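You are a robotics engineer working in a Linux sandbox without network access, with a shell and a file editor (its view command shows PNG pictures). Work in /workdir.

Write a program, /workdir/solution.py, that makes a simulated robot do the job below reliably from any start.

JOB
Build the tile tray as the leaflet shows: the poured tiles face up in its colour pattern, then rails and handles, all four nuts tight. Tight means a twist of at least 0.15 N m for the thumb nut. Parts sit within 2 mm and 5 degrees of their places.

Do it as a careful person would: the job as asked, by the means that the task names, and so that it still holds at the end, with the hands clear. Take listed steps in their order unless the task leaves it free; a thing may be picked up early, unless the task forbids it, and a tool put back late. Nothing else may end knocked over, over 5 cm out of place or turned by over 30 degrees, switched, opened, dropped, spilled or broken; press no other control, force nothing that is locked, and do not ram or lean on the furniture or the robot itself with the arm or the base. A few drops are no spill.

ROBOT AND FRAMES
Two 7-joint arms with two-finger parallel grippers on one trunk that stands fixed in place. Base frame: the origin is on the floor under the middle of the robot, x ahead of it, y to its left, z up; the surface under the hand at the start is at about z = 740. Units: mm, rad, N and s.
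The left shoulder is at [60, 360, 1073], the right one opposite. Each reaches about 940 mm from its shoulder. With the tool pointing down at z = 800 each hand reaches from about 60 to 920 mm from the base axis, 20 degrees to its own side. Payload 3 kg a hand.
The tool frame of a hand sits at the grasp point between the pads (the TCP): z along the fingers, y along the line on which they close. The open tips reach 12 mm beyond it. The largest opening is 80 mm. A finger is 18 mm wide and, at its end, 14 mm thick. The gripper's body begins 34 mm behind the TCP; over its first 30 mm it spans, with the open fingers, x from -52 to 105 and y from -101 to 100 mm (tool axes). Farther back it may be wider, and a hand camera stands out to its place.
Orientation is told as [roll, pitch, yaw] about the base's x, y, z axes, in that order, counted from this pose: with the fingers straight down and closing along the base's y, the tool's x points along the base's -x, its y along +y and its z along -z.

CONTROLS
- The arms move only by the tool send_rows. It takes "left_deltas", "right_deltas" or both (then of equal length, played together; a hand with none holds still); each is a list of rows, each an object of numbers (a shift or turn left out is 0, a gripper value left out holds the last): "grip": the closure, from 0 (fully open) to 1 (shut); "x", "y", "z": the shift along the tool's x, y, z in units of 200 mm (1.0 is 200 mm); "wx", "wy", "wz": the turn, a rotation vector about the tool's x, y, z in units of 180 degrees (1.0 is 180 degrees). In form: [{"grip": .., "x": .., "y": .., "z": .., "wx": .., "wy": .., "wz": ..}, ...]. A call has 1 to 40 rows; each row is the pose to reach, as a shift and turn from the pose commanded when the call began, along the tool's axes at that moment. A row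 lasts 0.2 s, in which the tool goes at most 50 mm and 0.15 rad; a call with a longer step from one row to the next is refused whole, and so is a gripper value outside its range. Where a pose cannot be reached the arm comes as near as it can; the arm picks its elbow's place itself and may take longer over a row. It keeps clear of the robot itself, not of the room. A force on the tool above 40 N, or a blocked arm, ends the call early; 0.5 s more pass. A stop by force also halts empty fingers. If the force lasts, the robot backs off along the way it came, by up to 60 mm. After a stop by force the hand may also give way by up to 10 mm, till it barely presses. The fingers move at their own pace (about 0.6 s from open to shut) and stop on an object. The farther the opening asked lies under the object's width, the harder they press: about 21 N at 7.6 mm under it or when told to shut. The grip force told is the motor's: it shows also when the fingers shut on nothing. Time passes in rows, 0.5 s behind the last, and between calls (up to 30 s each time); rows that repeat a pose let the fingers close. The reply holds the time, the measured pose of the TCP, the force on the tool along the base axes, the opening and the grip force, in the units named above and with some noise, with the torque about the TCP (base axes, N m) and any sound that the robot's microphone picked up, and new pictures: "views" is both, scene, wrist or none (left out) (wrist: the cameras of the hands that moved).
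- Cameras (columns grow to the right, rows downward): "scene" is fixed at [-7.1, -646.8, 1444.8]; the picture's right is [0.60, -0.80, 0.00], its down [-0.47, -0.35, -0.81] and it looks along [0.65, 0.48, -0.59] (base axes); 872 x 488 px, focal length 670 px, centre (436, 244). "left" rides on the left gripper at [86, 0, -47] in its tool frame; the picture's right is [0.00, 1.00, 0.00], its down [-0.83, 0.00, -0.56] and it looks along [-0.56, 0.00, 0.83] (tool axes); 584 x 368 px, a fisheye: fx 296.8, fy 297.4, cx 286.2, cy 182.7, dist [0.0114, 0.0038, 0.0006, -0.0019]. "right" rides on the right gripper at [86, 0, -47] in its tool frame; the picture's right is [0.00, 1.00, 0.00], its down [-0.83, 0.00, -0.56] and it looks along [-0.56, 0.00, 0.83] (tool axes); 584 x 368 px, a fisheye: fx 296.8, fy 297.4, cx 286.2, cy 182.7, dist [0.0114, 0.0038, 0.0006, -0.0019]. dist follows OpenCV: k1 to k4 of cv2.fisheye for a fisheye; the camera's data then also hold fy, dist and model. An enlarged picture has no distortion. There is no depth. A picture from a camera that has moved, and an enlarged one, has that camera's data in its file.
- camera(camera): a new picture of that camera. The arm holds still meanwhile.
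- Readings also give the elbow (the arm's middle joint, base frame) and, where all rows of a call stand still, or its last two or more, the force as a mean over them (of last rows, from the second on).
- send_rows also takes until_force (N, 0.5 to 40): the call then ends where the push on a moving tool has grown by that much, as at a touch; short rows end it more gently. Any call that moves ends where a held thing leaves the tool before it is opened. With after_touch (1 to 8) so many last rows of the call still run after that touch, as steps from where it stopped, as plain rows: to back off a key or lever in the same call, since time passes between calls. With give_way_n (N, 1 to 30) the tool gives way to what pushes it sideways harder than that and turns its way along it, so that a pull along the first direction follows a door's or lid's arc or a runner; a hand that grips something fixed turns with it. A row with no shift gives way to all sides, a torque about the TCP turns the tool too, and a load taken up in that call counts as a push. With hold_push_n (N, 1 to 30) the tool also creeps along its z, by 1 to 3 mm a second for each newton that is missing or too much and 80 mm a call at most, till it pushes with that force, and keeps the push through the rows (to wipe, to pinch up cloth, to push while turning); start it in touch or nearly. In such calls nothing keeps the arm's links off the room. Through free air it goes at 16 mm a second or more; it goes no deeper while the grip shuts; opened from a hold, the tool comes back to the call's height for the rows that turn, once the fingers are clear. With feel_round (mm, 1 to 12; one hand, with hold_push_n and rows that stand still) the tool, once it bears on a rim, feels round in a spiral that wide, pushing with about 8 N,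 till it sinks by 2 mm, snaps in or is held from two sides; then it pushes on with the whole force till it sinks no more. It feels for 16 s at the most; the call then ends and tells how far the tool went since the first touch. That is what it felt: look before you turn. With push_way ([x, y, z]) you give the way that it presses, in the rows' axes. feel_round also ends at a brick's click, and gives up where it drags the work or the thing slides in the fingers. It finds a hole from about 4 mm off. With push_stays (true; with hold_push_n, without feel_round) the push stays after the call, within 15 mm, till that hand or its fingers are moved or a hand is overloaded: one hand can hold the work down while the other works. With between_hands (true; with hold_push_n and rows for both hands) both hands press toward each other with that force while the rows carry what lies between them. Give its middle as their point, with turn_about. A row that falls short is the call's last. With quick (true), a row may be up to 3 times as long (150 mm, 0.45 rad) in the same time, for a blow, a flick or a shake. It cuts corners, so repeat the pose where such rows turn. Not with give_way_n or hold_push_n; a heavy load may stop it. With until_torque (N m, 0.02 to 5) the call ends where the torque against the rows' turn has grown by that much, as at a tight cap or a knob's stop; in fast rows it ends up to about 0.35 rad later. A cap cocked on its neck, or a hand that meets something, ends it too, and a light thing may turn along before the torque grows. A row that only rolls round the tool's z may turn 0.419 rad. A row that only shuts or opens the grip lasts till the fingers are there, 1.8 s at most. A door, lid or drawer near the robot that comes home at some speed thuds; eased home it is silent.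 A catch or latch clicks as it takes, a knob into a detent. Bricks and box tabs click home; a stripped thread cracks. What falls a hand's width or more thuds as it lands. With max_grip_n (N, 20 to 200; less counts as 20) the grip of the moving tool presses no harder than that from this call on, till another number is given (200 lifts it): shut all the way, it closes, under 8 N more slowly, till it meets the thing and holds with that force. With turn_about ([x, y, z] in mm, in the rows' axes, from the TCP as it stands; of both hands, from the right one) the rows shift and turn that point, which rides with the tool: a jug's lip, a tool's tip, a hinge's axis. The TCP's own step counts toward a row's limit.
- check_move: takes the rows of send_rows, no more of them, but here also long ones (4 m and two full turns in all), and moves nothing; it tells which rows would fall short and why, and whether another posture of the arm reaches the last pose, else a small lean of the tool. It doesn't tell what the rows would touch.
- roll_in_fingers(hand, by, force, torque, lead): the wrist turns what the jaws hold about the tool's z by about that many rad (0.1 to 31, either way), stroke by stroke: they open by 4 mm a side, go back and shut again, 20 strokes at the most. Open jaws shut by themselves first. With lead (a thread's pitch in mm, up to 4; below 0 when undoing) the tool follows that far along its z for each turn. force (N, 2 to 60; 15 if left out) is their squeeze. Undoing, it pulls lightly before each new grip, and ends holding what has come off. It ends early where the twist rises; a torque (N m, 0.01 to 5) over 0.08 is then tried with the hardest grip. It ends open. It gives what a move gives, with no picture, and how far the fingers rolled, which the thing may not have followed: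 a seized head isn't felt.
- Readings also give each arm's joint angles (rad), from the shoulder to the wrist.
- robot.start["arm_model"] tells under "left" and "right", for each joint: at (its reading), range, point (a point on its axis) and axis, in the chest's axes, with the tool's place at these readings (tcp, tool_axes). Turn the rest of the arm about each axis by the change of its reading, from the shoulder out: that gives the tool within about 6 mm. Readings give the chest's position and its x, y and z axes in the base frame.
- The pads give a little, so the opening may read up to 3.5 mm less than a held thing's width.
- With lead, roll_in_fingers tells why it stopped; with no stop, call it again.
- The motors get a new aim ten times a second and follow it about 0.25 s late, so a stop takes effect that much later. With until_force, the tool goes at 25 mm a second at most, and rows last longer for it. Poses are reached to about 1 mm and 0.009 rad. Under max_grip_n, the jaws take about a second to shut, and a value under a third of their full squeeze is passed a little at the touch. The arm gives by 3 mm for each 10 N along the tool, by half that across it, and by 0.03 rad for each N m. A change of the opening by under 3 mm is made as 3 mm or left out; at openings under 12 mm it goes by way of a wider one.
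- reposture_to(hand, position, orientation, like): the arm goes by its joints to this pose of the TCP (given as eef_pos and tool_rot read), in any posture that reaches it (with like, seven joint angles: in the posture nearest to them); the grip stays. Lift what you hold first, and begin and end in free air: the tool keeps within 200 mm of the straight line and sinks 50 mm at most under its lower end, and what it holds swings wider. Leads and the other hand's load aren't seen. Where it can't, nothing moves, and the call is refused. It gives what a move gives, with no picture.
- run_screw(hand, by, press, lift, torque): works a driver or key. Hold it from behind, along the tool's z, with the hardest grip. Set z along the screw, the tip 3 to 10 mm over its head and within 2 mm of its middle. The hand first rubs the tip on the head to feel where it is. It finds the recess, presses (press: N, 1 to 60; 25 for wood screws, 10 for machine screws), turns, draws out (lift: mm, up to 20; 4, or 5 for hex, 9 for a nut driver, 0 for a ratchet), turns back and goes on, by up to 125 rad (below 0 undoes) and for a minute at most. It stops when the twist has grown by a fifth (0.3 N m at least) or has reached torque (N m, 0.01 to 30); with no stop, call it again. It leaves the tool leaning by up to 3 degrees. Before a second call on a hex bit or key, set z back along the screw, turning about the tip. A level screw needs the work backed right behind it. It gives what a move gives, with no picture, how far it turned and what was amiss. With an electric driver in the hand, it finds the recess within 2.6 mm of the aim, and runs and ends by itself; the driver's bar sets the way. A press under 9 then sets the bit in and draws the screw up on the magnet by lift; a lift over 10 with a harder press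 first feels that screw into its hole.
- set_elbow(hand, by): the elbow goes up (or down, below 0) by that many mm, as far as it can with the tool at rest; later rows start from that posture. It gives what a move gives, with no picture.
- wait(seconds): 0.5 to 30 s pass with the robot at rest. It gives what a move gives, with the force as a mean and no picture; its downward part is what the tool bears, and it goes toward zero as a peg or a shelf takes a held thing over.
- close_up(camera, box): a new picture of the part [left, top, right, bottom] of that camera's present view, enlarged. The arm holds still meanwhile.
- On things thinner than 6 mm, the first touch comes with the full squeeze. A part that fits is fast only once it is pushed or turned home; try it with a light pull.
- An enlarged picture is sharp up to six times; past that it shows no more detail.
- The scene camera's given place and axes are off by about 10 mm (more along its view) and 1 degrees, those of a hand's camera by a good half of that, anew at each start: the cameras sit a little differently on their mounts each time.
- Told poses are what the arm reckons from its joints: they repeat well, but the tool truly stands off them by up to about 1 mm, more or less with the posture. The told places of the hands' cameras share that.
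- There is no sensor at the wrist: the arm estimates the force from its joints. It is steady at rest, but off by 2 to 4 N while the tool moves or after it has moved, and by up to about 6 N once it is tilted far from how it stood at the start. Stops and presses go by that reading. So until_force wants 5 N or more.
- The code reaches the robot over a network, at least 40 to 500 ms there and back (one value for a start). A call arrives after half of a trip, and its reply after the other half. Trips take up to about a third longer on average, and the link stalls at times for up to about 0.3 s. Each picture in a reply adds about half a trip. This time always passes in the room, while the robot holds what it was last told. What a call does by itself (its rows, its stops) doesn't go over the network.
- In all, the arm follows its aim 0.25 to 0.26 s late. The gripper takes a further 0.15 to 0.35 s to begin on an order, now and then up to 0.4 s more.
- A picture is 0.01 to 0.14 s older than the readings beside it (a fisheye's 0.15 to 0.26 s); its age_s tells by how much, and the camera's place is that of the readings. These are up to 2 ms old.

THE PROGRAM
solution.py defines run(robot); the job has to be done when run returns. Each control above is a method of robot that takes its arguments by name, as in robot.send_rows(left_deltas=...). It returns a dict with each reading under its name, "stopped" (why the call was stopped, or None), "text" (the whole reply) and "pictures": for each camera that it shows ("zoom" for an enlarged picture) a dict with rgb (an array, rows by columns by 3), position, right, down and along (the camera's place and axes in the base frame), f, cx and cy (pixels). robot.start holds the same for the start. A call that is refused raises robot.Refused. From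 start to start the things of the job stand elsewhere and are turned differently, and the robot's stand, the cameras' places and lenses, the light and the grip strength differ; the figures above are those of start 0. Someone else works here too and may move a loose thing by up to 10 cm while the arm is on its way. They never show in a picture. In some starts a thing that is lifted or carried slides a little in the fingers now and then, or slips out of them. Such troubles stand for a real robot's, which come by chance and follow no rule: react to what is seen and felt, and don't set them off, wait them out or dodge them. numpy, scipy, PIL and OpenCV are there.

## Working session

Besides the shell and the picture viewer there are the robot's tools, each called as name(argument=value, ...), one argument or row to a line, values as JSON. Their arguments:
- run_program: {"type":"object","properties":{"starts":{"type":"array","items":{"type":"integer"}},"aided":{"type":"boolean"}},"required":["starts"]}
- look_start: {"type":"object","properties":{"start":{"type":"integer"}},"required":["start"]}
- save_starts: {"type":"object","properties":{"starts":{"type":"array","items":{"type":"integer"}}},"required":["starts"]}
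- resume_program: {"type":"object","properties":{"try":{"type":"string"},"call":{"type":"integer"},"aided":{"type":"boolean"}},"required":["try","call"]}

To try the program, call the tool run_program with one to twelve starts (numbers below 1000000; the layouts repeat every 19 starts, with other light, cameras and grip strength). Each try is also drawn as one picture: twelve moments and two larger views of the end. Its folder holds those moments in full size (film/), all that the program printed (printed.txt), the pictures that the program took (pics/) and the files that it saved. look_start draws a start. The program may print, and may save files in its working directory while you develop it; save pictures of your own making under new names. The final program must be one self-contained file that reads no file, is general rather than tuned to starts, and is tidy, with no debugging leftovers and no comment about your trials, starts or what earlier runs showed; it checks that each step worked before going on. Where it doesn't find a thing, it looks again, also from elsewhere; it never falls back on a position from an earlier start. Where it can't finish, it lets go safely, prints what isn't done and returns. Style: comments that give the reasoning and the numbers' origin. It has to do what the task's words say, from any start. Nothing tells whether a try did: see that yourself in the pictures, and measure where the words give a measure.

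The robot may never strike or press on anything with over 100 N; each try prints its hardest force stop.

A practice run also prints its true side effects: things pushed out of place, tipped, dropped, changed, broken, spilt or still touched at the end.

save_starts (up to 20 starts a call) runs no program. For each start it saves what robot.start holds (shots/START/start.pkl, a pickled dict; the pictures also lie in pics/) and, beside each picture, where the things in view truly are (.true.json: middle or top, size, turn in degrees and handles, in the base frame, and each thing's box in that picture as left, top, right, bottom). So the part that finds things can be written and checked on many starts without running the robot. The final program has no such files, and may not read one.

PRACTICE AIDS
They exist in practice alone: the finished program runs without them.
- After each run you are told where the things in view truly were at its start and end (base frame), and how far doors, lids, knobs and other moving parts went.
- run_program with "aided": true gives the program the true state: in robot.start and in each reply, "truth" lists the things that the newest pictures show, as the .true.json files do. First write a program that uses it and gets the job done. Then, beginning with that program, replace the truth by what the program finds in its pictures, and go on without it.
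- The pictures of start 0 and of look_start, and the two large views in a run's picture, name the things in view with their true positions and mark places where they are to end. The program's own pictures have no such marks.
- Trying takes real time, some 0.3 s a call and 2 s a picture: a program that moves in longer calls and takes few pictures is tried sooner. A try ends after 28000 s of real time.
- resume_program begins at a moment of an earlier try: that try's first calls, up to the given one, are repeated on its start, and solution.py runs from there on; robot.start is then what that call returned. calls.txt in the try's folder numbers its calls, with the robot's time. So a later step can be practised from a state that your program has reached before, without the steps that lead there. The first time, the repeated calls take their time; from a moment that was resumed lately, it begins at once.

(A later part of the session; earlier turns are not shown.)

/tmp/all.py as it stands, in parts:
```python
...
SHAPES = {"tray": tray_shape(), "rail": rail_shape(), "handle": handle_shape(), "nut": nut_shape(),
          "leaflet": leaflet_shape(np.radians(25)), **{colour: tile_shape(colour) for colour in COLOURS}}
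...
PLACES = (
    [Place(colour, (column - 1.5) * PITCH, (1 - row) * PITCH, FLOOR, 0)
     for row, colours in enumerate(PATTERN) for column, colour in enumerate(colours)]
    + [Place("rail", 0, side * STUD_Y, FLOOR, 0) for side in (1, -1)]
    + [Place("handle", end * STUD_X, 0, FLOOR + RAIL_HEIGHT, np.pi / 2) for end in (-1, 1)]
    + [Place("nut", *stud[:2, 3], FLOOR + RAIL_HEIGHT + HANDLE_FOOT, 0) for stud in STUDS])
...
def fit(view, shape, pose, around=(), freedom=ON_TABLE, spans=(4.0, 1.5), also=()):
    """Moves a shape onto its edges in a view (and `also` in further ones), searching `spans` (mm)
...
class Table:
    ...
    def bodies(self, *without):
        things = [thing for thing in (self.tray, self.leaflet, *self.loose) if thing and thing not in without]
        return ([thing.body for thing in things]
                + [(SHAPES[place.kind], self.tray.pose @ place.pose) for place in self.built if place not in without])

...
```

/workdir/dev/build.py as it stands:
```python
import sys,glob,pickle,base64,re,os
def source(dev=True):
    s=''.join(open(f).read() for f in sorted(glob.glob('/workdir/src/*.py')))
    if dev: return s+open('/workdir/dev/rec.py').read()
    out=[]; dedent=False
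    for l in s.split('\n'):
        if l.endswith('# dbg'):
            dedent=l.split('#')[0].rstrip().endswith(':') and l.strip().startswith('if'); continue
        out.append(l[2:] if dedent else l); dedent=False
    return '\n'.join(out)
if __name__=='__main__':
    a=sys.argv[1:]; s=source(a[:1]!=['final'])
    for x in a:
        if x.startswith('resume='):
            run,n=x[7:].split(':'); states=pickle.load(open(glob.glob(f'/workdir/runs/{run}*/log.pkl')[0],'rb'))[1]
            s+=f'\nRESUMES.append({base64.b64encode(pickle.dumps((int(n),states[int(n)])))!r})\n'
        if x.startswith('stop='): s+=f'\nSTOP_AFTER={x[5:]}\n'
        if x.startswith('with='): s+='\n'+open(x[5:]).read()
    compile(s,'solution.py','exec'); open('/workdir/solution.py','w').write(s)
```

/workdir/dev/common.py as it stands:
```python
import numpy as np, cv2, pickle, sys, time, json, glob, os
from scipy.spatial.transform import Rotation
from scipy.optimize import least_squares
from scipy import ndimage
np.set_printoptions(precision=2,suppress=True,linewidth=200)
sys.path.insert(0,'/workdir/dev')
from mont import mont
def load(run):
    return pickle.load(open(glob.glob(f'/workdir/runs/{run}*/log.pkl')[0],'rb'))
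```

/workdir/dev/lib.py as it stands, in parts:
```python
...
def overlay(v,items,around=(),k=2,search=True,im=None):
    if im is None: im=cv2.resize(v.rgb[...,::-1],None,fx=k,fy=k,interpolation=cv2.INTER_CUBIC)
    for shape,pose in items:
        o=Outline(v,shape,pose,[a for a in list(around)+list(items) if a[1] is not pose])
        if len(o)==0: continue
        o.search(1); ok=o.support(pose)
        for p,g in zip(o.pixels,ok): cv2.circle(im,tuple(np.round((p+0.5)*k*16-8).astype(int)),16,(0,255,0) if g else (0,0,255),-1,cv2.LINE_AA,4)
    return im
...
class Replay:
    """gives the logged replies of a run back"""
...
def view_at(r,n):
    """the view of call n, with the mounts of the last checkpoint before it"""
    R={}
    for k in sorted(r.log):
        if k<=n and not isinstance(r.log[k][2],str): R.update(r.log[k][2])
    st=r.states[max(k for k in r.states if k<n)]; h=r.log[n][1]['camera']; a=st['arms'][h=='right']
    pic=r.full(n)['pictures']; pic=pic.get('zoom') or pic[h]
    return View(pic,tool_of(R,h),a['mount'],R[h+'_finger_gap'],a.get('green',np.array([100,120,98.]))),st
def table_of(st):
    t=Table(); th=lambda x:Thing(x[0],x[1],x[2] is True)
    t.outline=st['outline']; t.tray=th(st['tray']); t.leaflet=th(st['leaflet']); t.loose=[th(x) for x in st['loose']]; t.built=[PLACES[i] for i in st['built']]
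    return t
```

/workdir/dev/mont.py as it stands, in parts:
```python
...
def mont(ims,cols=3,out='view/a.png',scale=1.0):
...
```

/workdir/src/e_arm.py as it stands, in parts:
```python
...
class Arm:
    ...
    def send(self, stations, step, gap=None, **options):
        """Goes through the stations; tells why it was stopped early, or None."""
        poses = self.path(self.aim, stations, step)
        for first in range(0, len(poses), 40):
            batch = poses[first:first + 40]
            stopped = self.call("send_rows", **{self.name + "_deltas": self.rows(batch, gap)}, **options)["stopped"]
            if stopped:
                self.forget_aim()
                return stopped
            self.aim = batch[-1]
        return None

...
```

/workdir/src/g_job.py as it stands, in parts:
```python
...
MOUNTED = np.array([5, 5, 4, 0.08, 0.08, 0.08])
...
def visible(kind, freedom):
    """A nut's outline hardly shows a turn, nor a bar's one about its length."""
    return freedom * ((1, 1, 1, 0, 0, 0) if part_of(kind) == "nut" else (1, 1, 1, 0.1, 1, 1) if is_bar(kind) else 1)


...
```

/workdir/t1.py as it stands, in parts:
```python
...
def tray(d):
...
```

run_program(
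  starts=[314,315,316,317,318,319,320,321,322,323,324],
)

```text
start 314: the program ran to its end; ended at 2812 s after 957 calls; force stops 0; side effects: none; picture: runs/041_start314/film.png
truly, at the start (base frame, mm): tray base middle [758.0, 77.0, 760.0], turned -152.0 degrees; poured tile middle [825.0, 493.0, 744.0], turned -57.0 degrees; poured tile middle [814.0, 612.0, 744.0], turned -128.0 degrees; poured tile middle [673.0, 287.0, 744.0], turned 141.0 degrees; poured tile middle [720.0, 532.0, 744.0], turned 114.0 degrees; poured tile middle [569.0, 465.0, 744.0], turned -73.0 degrees; poured tile middle [578.0, 342.0, 744.0], turned 42.0 degrees; poured tile middle [772.0, 296.0, 744.0], turned 37.0 degrees; poured tile middle [546.0, 214.0, 744.0], turned 116.0 degrees; poured tile middle [547.0, 106.0, 744.0], turned -64.0 degrees; poured tile middle [903.0, 307.0, 744.0], turned -101.0 degrees; poured tile middle [630.0, 551.0, 744.0], turned -15.0 degrees; poured tile middle [659.0, 448.0, 744.0], turned -141.0 degrees; side rail middle [543.0, -106.0, 748.0], turned 88.0 degrees; tray handle middle [848.0, -403.0, 758.0], turned 75.0 degrees; side rail middle [757.0, -167.0, 748.0], turned 175.0 degrees
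truly, at the end (base frame, mm): tray base middle [666.0, 192.0, 760.0], turned -174.0 degrees; poured tile middle [751.0, 147.0, 756.0], turned -85.0 degrees; poured tile middle [698.0, 141.0, 756.0], turned 96.0 degrees; poured tile middle [693.0, 194.0, 756.0], turned 96.0 degrees; poured tile middle [740.0, 252.0, 756.0], turned 95.0 degrees; poured tile middle [587.0, 184.0, 756.0], turned -84.0 degrees; poured tile middle [687.0, 247.0, 756.0], turned -85.0 degrees; poured tile middle [640.0, 189.0, 756.0], turned -84.0 degrees; poured tile middle [634.0, 242.0, 756.0], turned 6.0 degrees; poured tile middle [592.0, 131.0, 756.0], turned -84.0 degrees; poured tile middle [645.0, 136.0, 756.0], turned 6.0 degrees; poured tile middle [745.0, 200.0, 756.0], turned 95.0 degrees; poured tile middle [582.0, 236.0, 756.0], turned -174.0 degrees; side rail middle [656.0, 284.0, 760.0], turned -174.0 degrees; tray handle middle [547.0, 181.0, 786.0], turned -174.0 degrees; side rail middle [675.0, 99.0, 760.0], turned -175.0 degrees
mending 12 rail
mishap at 12 rail the part isn't in its place
mending 12 rail
mishap at 12 rail the part isn't in its place
mending 12 rail
mishap at 12 rail the part isn't in its place
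mending 12 rail
mishap at 12 rail the part isn't in its place
mending 12 rail
mishap at 12 rail the part isn't in its place
mending 12 rail
mishap at 12 rail the part isn't in its place
mending 12 rail
mishap at 12 rail the part isn't in its place
mending 12 rail
mishap at 12 rail the part isn't in its place
mending 12 rail
mishap at 12 rail the part isn't in its place
mending 12 rail
mishap at 12 rail the part isn't in its place
mending 12 rail
mishap at 12 rail the part isn't in its place
mending 12 rail
mishap at 12 rail the part isn't in its place
mishap at 14 handle stopped in row 4 (right hand): the held thing left the tool; the comma
mishap at 15 handle stopped in row 4 (left hand): the held thing left the tool; the comman

start 315: the program ran to its end; ended at 1783 s after 481 calls; force stops 0; side effects: none; picture: runs/041_start315/film.png
truly, at the start (base frame, mm): tray base middle [578.0, 7.0, 760.0], turned 95.0 degrees; poured tile middle [791.0, 46.0, 744.0], turned -142.0 degrees; poured tile middle [597.0, 494.0, 744.0], turned -151.0 degrees; poured tile middle [572.0, 274.0, 744.0], turned 108.0 degrees; poured tile middle [677.0, 487.0, 744.0], turned 83.0 degrees; poured tile middle [471.0, 187.0, 744.0], turned 2.0 degrees; poured tile middle [662.0, 224.0, 744.0], turned 106.0 degrees; poured tile middle [558.0, 369.0, 744.0], turned -168.0 degrees; poured tile middle [737.0, 389.0, 744.0], turned -82.0 degrees; poured tile middle [804.0, 148.0, 744.0], turned 77.0 degrees; poured tile middle [464.0, 304.0, 744.0], turned 139.0 degrees; poured tile middle [510.0, 451.0, 744.0], turned -87.0 degrees; poured tile middle [798.0, 229.0, 744.0], turned 50.0 degrees; side rail middle [592.0, -162.0, 748.0], turned 0.0 degrees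; tray handle middle [550.0, -286.0, 758.0], turned 85.0 degrees; side rail middle [558.0, -208.0, 748.0], turned 0.0 degrees
truly, at the end (base frame, mm): tray base middle [574.0, 7.0, 760.0], turned 95.0 degrees; poured tile middle [620.0, 91.0, 756.0], turned -85.0 degrees; poured tile middle [624.0, 38.0, 756.0], turned 95.0 degrees; poured tile middle [576.0, -19.0, 756.0], turned 5.0 degrees; poured tile middle [515.0, 82.0, 756.0], turned 5.0 degrees; poured tile middle [523.0, -24.0, 756.0], turned -85.0 degrees; poured tile middle [519.0, 29.0, 756.0], turned 5.0 degrees; poured tile middle [629.0, -15.0, 756.0], turned 95.0 degrees; poured tile middle [567.0, 86.0, 756.0], turned -175.0 degrees; poured tile middle [633.0, -67.0, 756.0], turned 5.0 degrees; poured tile middle [571.0, 34.0, 756.0], turned -175.0 degrees; poured tile middle [580.0, -72.0, 756.0], turned -175.0 degrees; poured tile middle [527.0, -76.0, 756.0], turned 5.0 degrees; side rail middle [481.0, 0.0, 760.0], turned -85.0 degrees; tray handle middle [563.0, 126.0, 786.0], turned 95.0 degrees; side rail middle [667.0, 15.0, 760.0], turned -85.0 degrees
mishap at 11 orange there is no room for the fingers

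start 316: the program ran to its end; ended at 1773 s after 497 calls; force stops 0; side effects: none; picture: runs/041_start316/film.png
truly, at the start (base frame, mm): tray base middle [687.0, 34.0, 760.0], turned -86.0 degrees; poured tile middle [654.0, 544.0, 744.0], turned -68.0 degrees; poured tile middle [572.0, 561.0, 744.0], turned -91.0 degrees; poured tile middle [526.0, 277.0, 744.0], turned -6.0 degrees; poured tile middle [837.0, 342.0, 744.0], turned -89.0 degrees; poured tile middle [530.0, 439.0, 744.0], turned -44.0 degrees; poured tile middle [518.0, 69.0, 744.0], turned 103.0 degrees; poured tile middle [736.0, 247.0, 744.0], turned 96.0 degrees; poured tile middle [680.0, 329.0, 744.0], turned 105.0 degrees; poured tile middle [792.0, 487.0, 744.0], turned 92.0 degrees; poured tile middle [489.0, 187.0, 744.0], turned -38.0 degrees; poured tile middle [457.0, 348.0, 744.0], turned -77.0 degrees; poured tile middle [690.0, 457.0, 744.0], turned -137.0 degrees; side rail middle [559.0, -148.0, 748.0], turned 9.0 degrees; tray handle middle [583.0, -337.0, 758.0], turned 0.0 degrees; side rail middle [625.0, -202.0, 748.0], turned 0.0 degrees
truly, at the end (base frame, mm): tray base middle [672.0, 58.0, 760.0], turned -86.0 degrees; poured tile middle [624.0, -25.0, 756.0], turned -176.0 degrees; poured tile middle [666.0, 137.0, 756.0], turned -176.0 degrees; poured tile middle [727.0, 35.0, 756.0], turned 4.0 degrees; poured tile middle [730.0, -18.0, 756.0], turned 4.0 degrees; poured tile middle [723.0, 88.0, 756.0], turned -176.0 degrees; poured tile middle [617.0, 81.0, 756.0], turned -176.0 degrees; poured tile middle [673.0, 31.0, 756.0], turned 4.0 degrees; poured tile middle [621.0, 28.0, 756.0], turned 4.0 degrees; poured tile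 middle [614.0, 134.0, 756.0], turned 4.0 degrees; poured tile middle [670.0, 84.0, 756.0], turned 4.0 degrees; poured tile middle [677.0, -21.0, 756.0], turned -176.0 degrees; poured tile middle [719.0, 141.0, 756.0], turned 94.0 degrees; side rail middle [579.0, 52.0, 760.0], turned 94.0 degrees; tray handle middle [680.0, -61.0, 786.0], turned -86.0 degrees; side rail middle [764.0, 65.0, 760.0], turned -86.0 degrees
mending 5 teal
mishap at 5 teal the fingertips didn't meet the part's top

start 317: the program ran to its end; ended at 1994 s after 579 calls; force stops 0; side effects: none; picture: runs/041_start317/film.png
truly, at the start (base frame, mm): tray base middle [552.0, 18.0, 760.0], turned -92.0 degrees; poured tile middle [527.0, 243.0, 744.0], turned -2.0 degrees; poured tile middle [386.0, 541.0, 744.0], turned -159.0 degrees; poured tile middle [417.0, 282.0, 744.0], turned 81.0 degrees; poured tile middle [604.0, 273.0, 744.0], turned -115.0 degrees; poured tile middle [536.0, 448.0, 744.0], turned -158.0 degrees; poured tile middle [373.0, 446.0, 744.0], turned -79.0 degrees; poured tile middle [387.0, 46.0, 744.0], turned 57.0 degrees; poured tile middle [596.0, 359.0, 744.0], turned 164.0 degrees; poured tile middle [652.0, 516.0, 744.0], turned 179.0 degrees; poured tile middle [381.0, 186.0, 744.0], turned 177.0 degrees; poured tile middle [441.0, 436.0, 744.0], turned 88.0 degrees; poured tile middle [814.0, 379.0, 744.0], turned 124.0 degrees; side rail middle [606.0, -410.0, 748.0], turned 162.0 degrees; tray handle middle [518.0, -262.0, 758.0], turned -81.0 degrees; side rail middle [487.0, -212.0, 748.0], turned 0.0 degrees
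truly, at the end (base frame, mm): tray base middle [465.0, 0.0, 760.0], turned -82.0 degrees; poured tile middle [424.0, -86.0, 756.0], turned -82.0 degrees; poured tile middle [514.0, 34.0, 756.0], turned 98.0 degrees; poured tile middle [461.0, 27.0, 756.0], turned 98.0 degrees; poured tile middle [529.0, -71.0, 756.0], turned -82.0 degrees; poured tile middle [454.0, 79.0, 756.0], turned 98.0 degrees; poured tile middle [521.0, -18.0, 756.0], turned -172.0 degrees; poured tile middle [409.0, 19.0, 756.0], turned 98.0 degrees; poured tile middle [416.0, -33.0, 756.0], turned -172.0 degrees; poured tile middle [401.0, 72.0, 756.0], turned 98.0 degrees; poured tile middle [469.0, -26.0, 756.0], turned 98.0 degrees; poured tile middle [476.0, -78.0, 756.0], turned 8.0 degrees; poured tile middle [506.0, 86.0, 756.0], turned 8.0 degrees; side rail middle [557.0, 13.0, 760.0], turned -82.0 degrees; tray handle middle [482.0, -118.0, 786.0], turned -82.0 degrees; side rail middle [373.0, -13.0, 760.0], turned 98.0 degrees
mishap at 12 rail stopped in row 4 (right hand): the held thing left the tool; the comma
mishap at 13 rail stopped in row 4 (right hand): the held thing left the tool; the comma

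start 318: the program ran to its end; ended at 1437 s after 465 calls; force stops 0; side effects: none; picture: runs/041_start318/film.png
truly, at the start (base frame, mm): tray base middle [583.0, -10.0, 760.0], turned -91.0 degrees; poured tile middle [449.0, 230.0, 744.0], turned 62.0 degrees; poured tile middle [532.0, 331.0, 744.0], turned -9.0 degrees; poured tile middle [407.0, -13.0, 744.0], turned 94.0 degrees; poured tile middle [603.0, 202.0, 744.0], turned -14.0 degrees; poured tile middle [693.0, 172.0, 744.0], turned 105.0 degrees; poured tile middle [704.0, 279.0, 744.0], turned 105.0 degrees; poured tile middle [742.0, -4.0, 744.0], turned 115.0 degrees; poured tile middle [428.0, 399.0, 744.0], turned 19.0 degrees; poured tile middle [776.0, 471.0, 744.0], turned -27.0 degrees; poured tile middle [547.0, 407.0, 744.0], turned -123.0 degrees; poured tile middle [498.0, 545.0, 744.0], turned -1.0 degrees; poured tile middle [800.0, 302.0, 744.0], turned 180.0 degrees; side rail middle [597.0, -212.0, 748.0], turned -2.0 degrees; tray handle middle [520.0, -329.0, 758.0], turned -112.0 degrees; side rail middle [575.0, -252.0, 748.0], turned 0.0 degrees
truly, at the end (base frame, mm): tray base middle [584.0, -12.0, 760.0], turned -91.0 degrees; poured tile middle [529.0, -90.0, 756.0], turned 89.0 degrees; poured tile middle [582.0, -91.0, 756.0], turned -1.0 degrees; poured tile middle [532.0, 16.0, 756.0], turned 179.0 degrees; poured tile middle [533.0, 69.0, 756.0], turned -1.0 degrees; poured tile middle [531.0, -37.0, 756.0], turned -1.0 degrees; poured tile middle [583.0, -38.0, 756.0], turned -1.0 degrees; poured tile middle [636.0, -39.0, 756.0], turned -1.0 degrees; poured tile middle [586.0, 68.0, 756.0], turned -91.0 degrees; poured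 tile middle [635.0, -92.0, 756.0], turned -1.0 degrees; poured tile middle [584.0, 15.0, 756.0], turned -91.0 degrees; poured tile middle [637.0, 14.0, 756.0], turned -91.0 degrees; poured tile middle [639.0, 66.0, 756.0], turned 89.0 degrees; side rail middle [677.0, -14.0, 760.0], turned 88.0 degrees; tray handle middle [582.0, -131.0, 786.0], turned -92.0 degrees; side rail middle [492.0, -10.0, 760.0], turned 89.0 degrees

start 319: the program ran to its end; ended at 1839 s after 488 calls; force stops 0; side effects: none; picture: runs/041_start319/film.png
truly, at the start (base frame, mm): tray base middle [645.0, -20.0, 760.0], turned -90.0 degrees; poured tile middle [599.0, 201.0, 744.0], turned -86.0 degrees; poured tile middle [546.0, 515.0, 744.0], turned -23.0 degrees; poured tile middle [783.0, 479.0, 744.0], turned 100.0 degrees; poured tile middle [508.0, 390.0, 744.0], turned 19.0 degrees; poured tile middle [791.0, 51.0, 744.0], turned -5.0 degrees; poured tile middle [480.0, 272.0, 744.0], turned -101.0 degrees; poured tile middle [469.0, 196.0, 744.0], turned -119.0 degrees; poured tile middle [639.0, 501.0, 744.0], turned 85.0 degrees; poured tile middle [922.0, 260.0, 744.0], turned 163.0 degrees; poured tile middle [467.0, 101.0, 744.0], turned -14.0 degrees; poured tile middle [630.0, 383.0, 744.0], turned -130.0 degrees; poured tile middle [698.0, 238.0, 744.0], turned -141.0 degrees; side rail middle [630.0, -189.0, 748.0], turned -175.0 degrees; tray handle middle [711.0, -297.0, 758.0], turned -84.0 degrees; side rail middle [625.0, -252.0, 748.0], turned 0.0 degrees
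truly, at the end (base frame, mm): tray base middle [641.0, -21.0, 760.0], turned -90.0 degrees; poured tile middle [588.0, -101.0, 756.0], turned -180.0 degrees; poured tile middle [640.0, 59.0, 756.0], turned 0.0 degrees; poured tile middle [694.0, -47.0, 756.0], turned 0.0 degrees; poured tile middle [587.0, 59.0, 756.0], turned -90.0 degrees; poured tile middle [694.0, 6.0, 756.0], turned -90.0 degrees; poured tile middle [641.0, 6.0, 756.0], turned -90.0 degrees; poured tile middle [641.0, -47.0, 756.0], turned -90.0 degrees; poured tile middle [641.0, -100.0, 756.0], turned 90.0 degrees; poured tile middle [694.0, -100.0, 756.0], turned 90.0 degrees; poured tile middle [588.0, 5.0, 756.0], turned 0.0 degrees; poured tile middle [588.0, -48.0, 756.0], turned -90.0 degrees; poured tile middle [694.0, 59.0, 756.0], turned -90.0 degrees; side rail middle [734.0, -21.0, 760.0], turned -90.0 degrees; tray handle middle [642.0, -140.0, 786.0], turned -90.0 degrees; side rail middle [549.0, -21.0, 760.0], turned 90.0 degrees

start 320: the program ran to its end; ended at 1861 s after 519 calls; force stops 1, the hardest at 40 N; side effects: none; picture: runs/041_start320/film.png
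truly, at the start (base frame, mm): tray base middle [665.0, 82.0, 760.0], turned 171.0 degrees; poured tile middle [527.0, 378.0, 744.0], turned -2.0 degrees; poured tile middle [637.0, 353.0, 744.0], turned -56.0 degrees; poured tile middle [546.0, 613.0, 744.0], turned -151.0 degrees; poured tile middle [694.0, 458.0, 744.0], turned 125.0 degrees; poured tile middle [471.0, 174.0, 744.0], turned -7.0 degrees; poured tile middle [641.0, 611.0, 744.0], turned -106.0 degrees; poured tile middle [559.0, 257.0, 744.0], turned 138.0 degrees; poured tile middle [701.0, 262.0, 744.0], turned -70.0 degrees; poured tile middle [780.0, 327.0, 744.0], turned 121.0 degrees; poured tile middle [881.0, 494.0, 744.0], turned -16.0 degrees; poured tile middle [514.0, 456.0, 744.0], turned -89.0 degrees; poured tile middle [786.0, 452.0, 744.0], turned -173.0 degrees; side rail middle [475.0, -115.0, 748.0], turned 87.0 degrees; tray handle middle [699.0, -172.0, 758.0], turned -83.0 degrees; side rail middle [683.0, -107.0, 748.0], turned 179.0 degrees
truly, at the end (base frame, mm): tray base middle [581.0, -19.0, 760.0], turned 172.0 degrees; poured tile middle [651.0, -83.0, 756.0], turned -8.0 degrees; poured tile middle [502.0, -7.0, 756.0], turned -98.0 degrees; poured tile middle [554.0, -15.0, 756.0], turned 81.0 degrees; poured tile middle [494.0, -60.0, 756.0], turned 82.0 degrees; poured tile middle [599.0, -75.0, 756.0], turned -8.0 degrees; poured tile middle [606.0, -22.0, 756.0], turned -99.0 degrees; poured tile middle [546.0, -67.0, 756.0], turned 171.0 degrees; poured tile middle [659.0, -30.0, 756.0], turned -99.0 degrees; poured tile middle [667.0, 22.0, 756.0], turned 82.0 degrees; poured tile middle [614.0, 30.0, 756.0], turned -8.0 degrees; poured tile middle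 [562.0, 38.0, 756.0], turned 171.0 degrees; poured tile middle [510.0, 46.0, 756.0], turned 82.0 degrees; side rail middle [594.0, 73.0, 760.0], turned -8.0 degrees; tray handle middle [699.0, -36.0, 786.0], turned -8.0 degrees; side rail middle [567.0, -111.0, 760.0], turned 171.0 degrees

start 321: the program ran to its end; ended at 1791 s after 568 calls; force stops 0; side effects: none; picture: runs/041_start321/film.png
truly, at the start (base frame, mm): tray base middle [723.0, 72.0, 760.0], turned -95.0 degrees; poured tile middle [897.0, 493.0, 744.0], turned -110.0 degrees; poured tile middle [581.0, 552.0, 744.0], turned -82.0 degrees; poured tile middle [622.0, 469.0, 744.0], turned -115.0 degrees; poured tile middle [916.0, 301.0, 744.0], turned -65.0 degrees; poured tile middle [567.0, 180.0, 744.0], turned 2.0 degrees; poured tile middle [576.0, 259.0, 744.0], turned -34.0 degrees; poured tile middle [511.0, 7.0, 744.0], turned 79.0 degrees; poured tile middle [787.0, 450.0, 744.0], turned 84.0 degrees; poured tile middle [750.0, 295.0, 744.0], turned 23.0 degrees; poured tile middle [520.0, 335.0, 744.0], turned -173.0 degrees; poured tile middle [508.0, 476.0, 744.0], turned -12.0 degrees; poured tile middle [662.0, 376.0, 744.0], turned 135.0 degrees; side rail middle [675.0, -100.0, 748.0], turned 0.0 degrees; tray handle middle [733.0, -403.0, 758.0], turned -9.0 degrees; side rail middle [616.0, -149.0, 748.0], turned -173.0 degrees
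truly, at the end (base frame, mm): tray base middle [671.0, 60.0, 760.0], turned -96.0 degrees; poured tile middle [732.0, 134.0, 756.0], turned 174.0 degrees; poured tile middle [726.0, 81.0, 756.0], turned 174.0 degrees; poured tile middle [720.0, 28.0, 756.0], turned -96.0 degrees; poured tile middle [715.0, -25.0, 756.0], turned 174.0 degrees; poured tile middle [615.0, 39.0, 756.0], turned -96.0 degrees; poured tile middle [667.0, 34.0, 756.0], turned -6.0 degrees; poured tile middle [620.0, 92.0, 756.0], turned 84.0 degrees; poured tile middle [662.0, -19.0, 756.0], turned 84.0 degrees; poured tile middle [626.0, 145.0, 756.0], turned -96.0 degrees; poured tile middle [673.0, 86.0, 756.0], turned 84.0 degrees; poured tile middle [679.0, 139.0, 756.0], turned -6.0 degrees; poured tile middle [609.0, -14.0, 756.0], turned -6.0 degrees; side rail middle [764.0, 51.0, 760.0], turned -96.0 degrees; tray handle middle [683.0, 179.0, 786.0], turned 84.0 degrees; side rail middle [578.0, 70.0, 760.0], turned -96.0 degrees
mishap at 0 orange the fingers shut to 0.0 mm on a thing 48.0 mm wide
mishap at 14 handle stopped in row 4 (right hand): the held thing left the tool; the comma

start 322: the program ran to its end; ended at 1386 s after 488 calls; force stops 0; side effects: none; picture: runs/041_start322/film.png
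truly, at the start (base frame, mm): tray base middle [631.0, 134.0, 760.0], turned -95.0 degrees; poured tile middle [803.0, 351.0, 744.0], turned 101.0 degrees; poured tile middle [870.0, 433.0, 744.0], turned 78.0 degrees; poured tile middle [492.0, 671.0, 744.0], turned 61.0 degrees; poured tile middle [540.0, 485.0, 744.0], turned 156.0 degrees; poured tile middle [471.0, 181.0, 744.0], turned 11.0 degrees; poured tile middle [864.0, 514.0, 744.0], turned 130.0 degrees; poured tile middle [464.0, 79.0, 744.0], turned -179.0 degrees; poured tile middle [508.0, 333.0, 744.0], turned 8.0 degrees; poured tile middle [672.0, 349.0, 744.0], turned 177.0 degrees; poured tile middle [738.0, 436.0, 744.0], turned -23.0 degrees; poured tile middle [458.0, 469.0, 744.0], turned 43.0 degrees; poured tile middle [767.0, 593.0, 744.0], turned 92.0 degrees; side rail middle [667.0, -33.0, 748.0], turned -2.0 degrees; tray handle middle [605.0, -255.0, 758.0], turned 91.0 degrees; side rail middle [598.0, -119.0, 748.0], turned -4.0 degrees
truly, at the end (base frame, mm): tray base middle [627.0, 132.0, 760.0], turned -94.0 degrees; poured tile middle [568.0, 55.0, 756.0], turned -4.0 degrees; poured tile middle [681.0, 154.0, 756.0], turned -4.0 degrees; poured tile middle [628.0, 158.0, 756.0], turned -94.0 degrees; poured tile middle [674.0, 48.0, 756.0], turned 176.0 degrees; poured tile middle [572.0, 109.0, 756.0], turned -94.0 degrees; poured tile middle [678.0, 101.0, 756.0], turned -4.0 degrees; poured tile middle [575.0, 161.0, 756.0], turned 86.0 degrees; poured tile middle [621.0, 52.0, 756.0], turned -94.0 degrees; poured tile middle [579.0, 214.0, 756.0], turned 86.0 degrees; poured tile middle [625.0, 105.0, 756.0], turned -4.0 degrees; poured tile middle [632.0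, 211.0, 756.0], turned -94.0 degrees; poured tile middle [684.0, 207.0, 756.0], turned -4.0 degrees; side rail middle [534.0, 138.0, 760.0], turned -94.0 degrees; tray handle middle [634.0, 251.0, 786.0], turned -94.0 degrees; side rail middle [720.0, 126.0, 760.0], turned -94.0 degrees

start 323: the program ran to its end; ended at 1586 s after 454 calls; force stops 0; side effects: none; picture: runs/041_start323/film.png
truly, at the start (base frame, mm): tray base middle [635.0, 30.0, 760.0], turned 85.0 degrees; poured tile middle [640.0, 378.0, 744.0], turned 14.0 degrees; poured tile middle [797.0, 369.0, 744.0], turned -32.0 degrees; poured tile middle [475.0, 525.0, 744.0], turned -27.0 degrees; poured tile middle [776.0, 273.0, 744.0], turned 26.0 degrees; poured tile middle [538.0, 256.0, 744.0], turned 136.0 degrees; poured tile middle [469.0, 413.0, 744.0], turned -130.0 degrees; poured tile middle [467.0, -1.0, 744.0], turned 31.0 degrees; poured tile middle [572.0, 451.0, 744.0], turned 171.0 degrees; poured tile middle [692.0, 565.0, 744.0], turned 84.0 degrees; poured tile middle [666.0, 495.0, 744.0], turned -83.0 degrees; poured tile middle [556.0, 340.0, 744.0], turned -103.0 degrees; poured tile middle [696.0, 260.0, 744.0], turned -92.0 degrees; side rail middle [731.0, -405.0, 748.0], turned 90.0 degrees; tray handle middle [564.0, -237.0, 758.0], turned -90.0 degrees; side rail middle [625.0, -202.0, 748.0], turned 0.0 degrees
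truly, at the end (base frame, mm): tray base middle [629.0, 39.0, 760.0], turned 91.0 degrees; poured tile middle [680.0, 120.0, 756.0], turned -89.0 degrees; poured tile middle [627.0, 118.0, 756.0], turned 1.0 degrees; poured tile middle [683.0, 14.0, 756.0], turned -178.0 degrees; poured tile middle [574.0, 117.0, 756.0], turned -89.0 degrees; poured tile middle [577.0, 11.0, 756.0], turned -179.0 degrees; poured tile middle [630.0, 12.0, 756.0], turned 91.0 degrees; poured tile middle [576.0, 64.0, 756.0], turned 91.0 degrees; poured tile middle [682.0, 67.0, 756.0], turned -178.0 degrees; poured tile middle [684.0, -39.0, 756.0], turned 92.0 degrees; poured tile middle [629.0, 65.0, 756.0], turned -179.0 degrees; poured tile middle [631.0, -41.0, 756.0], turned -88.0 degrees; poured tile middle [578.0, -42.0, 756.0], turned -179.0 degrees; side rail middle [537.0, 37.0, 760.0], turned 91.0 degrees; tray handle middle [632.0, -80.0, 786.0], turned -89.0 degrees; side rail middle [723.0, 41.0, 760.0], turned -89.0 degrees

start 324: the program ran to its end; ended at 1748 s after 588 calls; force stops 0; side effects: none; picture: runs/041_start324/film.png
truly, at the start (base frame, mm): tray base middle [733.0, 77.0, 760.0], turned -96.0 degrees; poured tile middle [904.0, 465.0, 744.0], turned 84.0 degrees; poured tile middle [638.0, 285.0, 744.0], turned 120.0 degrees; poured tile middle [531.0, 9.0, 744.0], turned -149.0 degrees; poured tile middle [557.0, 336.0, 744.0], turned -7.0 degrees; poured tile middle [563.0, 203.0, 744.0], turned 173.0 degrees; poured tile middle [534.0, 549.0, 744.0], turned -59.0 degrees; poured tile middle [865.0, 282.0, 744.0], turned -175.0 degrees; poured tile middle [636.0, 524.0, 744.0], turned -129.0 degrees; poured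 tile middle [844.0, 367.0, 744.0], turned -52.0 degrees; poured tile middle [709.0, 373.0, 744.0], turned 46.0 degrees; poured tile middle [785.0, 273.0, 744.0], turned -78.0 degrees; poured tile middle [761.0, 543.0, 744.0], turned 132.0 degrees; side rail middle [667.0, -113.0, 748.0], turned 0.0 degrees; tray handle middle [599.0, -217.0, 758.0], turned -94.0 degrees; side rail middle [675.0, -152.0, 748.0], turned 0.0 degrees
truly, at the end (base frame, mm): tray base middle [665.0, 79.0, 760.0], turned -107.0 degrees; poured tile middle [738.0, 140.0, 756.0], turned -16.0 degrees; poured tile middle [642.0, 2.0, 756.0], turned -17.0 degrees; poured tile middle [622.0, 119.0, 756.0], turned -107.0 degrees; poured tile middle [637.0, 170.0, 756.0], turned -16.0 degrees; poured tile middle [606.0, 68.0, 756.0], turned 163.0 degrees; poured tile middle [673.0, 104.0, 756.0], turned 163.0 degrees; poured tile middle [708.0, 38.0, 756.0], turned 73.0 degrees; poured tile middle [723.0, 89.0, 756.0], turned 73.0 degrees; poured tile middle [693.0, -13.0, 756.0], turned 163.0 degrees; poured tile middle [657.0, 53.0, 756.0], turned -107.0 degrees; poured tile middle [688.0, 155.0, 756.0], turned 163.0 degrees; poured tile middle [591.0, 18.0, 756.0], turned -17.0 degrees; side rail middle [575.0, 105.0, 760.0], turned -107.0 degrees; tray handle middle [700.0, 192.0, 786.0], turned -107.0 degrees; side rail middle [755.0, 52.0, 760.0], turned -107.0 degrees
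```

```bash
cd /workdir; grep -A300 "PLACE 12" runs/041_start314/trace.txt | grep -E "^## (pick|set down|  hole|!!!|===|  seated|drag|REF|  part|    confirm|  tray|  lowered|survey)|close_up" | sed 's/close_up.*//; s/send_rows//' | cut -c1-100 | head -44
```

```text
## === PLACE 12 rail
## pick rail left [ 541.87 -107.18  740.  ] cost 0.52 lean 0.00 swing 0.06
395 
##   hole 0.26/0.01
##   part True [ 542.73 -106.29  740.05] 88.27 moved [0.87 0.88 0.05]
400 
402 
404 
##   tray 0.76 [670.45 196.84 739.74] 4.44 moved 1.34
406 
##   tray 0.75 [670.33 196.58 739.54] 4.45 moved 0.43
##   lowered 17.00 [-0.06 -0.15  0.01] [-5. -4. -2.]
409 
##   lowered 2.78 [0.14 0.05 1.34] [-5. -4. -2.]
411 
415 
##   tray 0.82 [670.13 197.78 739.81] 4.41 moved 1.54
##   seated 0.27 0.97 2.25 [-0.32 -0.23 -0.78] [ -0. -10.   4.] 0.26
417 
##   tray 0.82 [670.22 197.23 739.76] 4.49 moved 0.78
##   seated 0.32 0.98 2.05 [ 1.04 -0.26 -0.88] [-0.  6. -1.] 0.17
## !!! MISHAP the part isn't in its place
##     confirm rail [661.5  286.44 751.23] 0.05 0.45 1.00 0.94
##     confirm rail [661.73 286.48 751.27] 0.05 0.44 1.00 0.95
##     confirm rail [661.74 286.43 751.28] 0.05 0.45 1.00 0.95
##     confirm rail [702.85 289.8  751.06] 0.02 0.29 1.00 0.74
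##     confirm rail [688.84 288.54 751.09] 0.01 0.28 0.96 0.86
##     confirm rail [661.49 286.36 751.2 ] 0.05 0.45 1.00 0.94
##     confirm rail [661.74 286.47 751.25] 0.05 0.45 1.00 0.95
##     confirm rail [662.24 289.15 749.9 ] 0.05 0.74 1.00 1.00
## survey True {}
435 
##   tray 0.81 [670.12 197.   739.85] 4.43 moved 0.44
##   seated 0.23 0.97 5.26 [-1.91 -0.37 -0.6 ] [ -0. -29.  11.] 0.14
437 
##   tray 0.81 [670.1  196.98 739.94] 4.43 moved 0.10
##   seated 0.32 0.97 5.57 [-2.1  -0.26 -0.63] [ -1. -31.  11.] 0.27
## !!! MISHAP the part isn't in its place
##     confirm rail [687.4  290.19 751.28] 0.11 0.33 0.92 0.87
##     confirm rail [686.76 290.07 751.92] 0.14 0.30 0.92 0.82
##     confirm rail [662.41 288.21 750.79] 0.09 0.56 1.00 0.94
## survey True {}
455 
##   tray 0.83 [670.1  197.13 739.58] 4.47 moved 0.45
```

```bash
cd /workdir && cat > /tmp/c7.py <<'EOF'
from lib import *
r=Replay('041_start314',1); ims=[]
for n in (415,417):
    v,st=view_at(r,n); T=table_of(st); place=PLACES[12]; seat=T.tray.pose@place.pose; around=T.bodies(place)
    pose,s=fit(v,SHAPES['rail'],seat,around,visible('rail',MOUNTED),(3,1.5,1)); print(s,v.rgb.shape)
    ims.append(overlay(v,[(SHAPES['rail'],pose)],around,k=1.5))
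mont(ims,1)
EOF
dev/py /tmp/c7.py; for f in runs/041*/trace.txt; do awk '/=== PLACE/{p=$4} /seated/{ if(p>=12&&p<16) printf "%s:%s ", p, $3}' $f | cut -c1-100; echo; done
```

```text
0.25 (584, 584, 3)
0.28448275862068967 (584, 584, 3)
12:0.27 12:0.32 12:0.23 12:0.32 12:0.33 12:0.25 12:0.34 12:0.33 12:0.30 12:0.27 12:0.28 12:0.32 12:0

12:0.60 13:0.94 14:0.83 15:0.69 

12:0.84 12:0.96 13:0.97 14:0.87 15:0.84 

12:0.56 13:0.92 14:0.82 15:0.60 

12:0.87 13:0.97 14:0.86 15:0.66 

12:0.75 13:0.91 14:0.83 15:0.61 

12:0.64 13:0.90 14:0.56 15:0.68 

12:0.93 13:0.92 14:0.89 15:0.80 

12:0.62 13:0.92 14:0.93 15:0.83 

12:0.68 13:0.91 14:0.90 15:0.67 

12:0.51 13:0.92 14:0.83 15:0.82 
```

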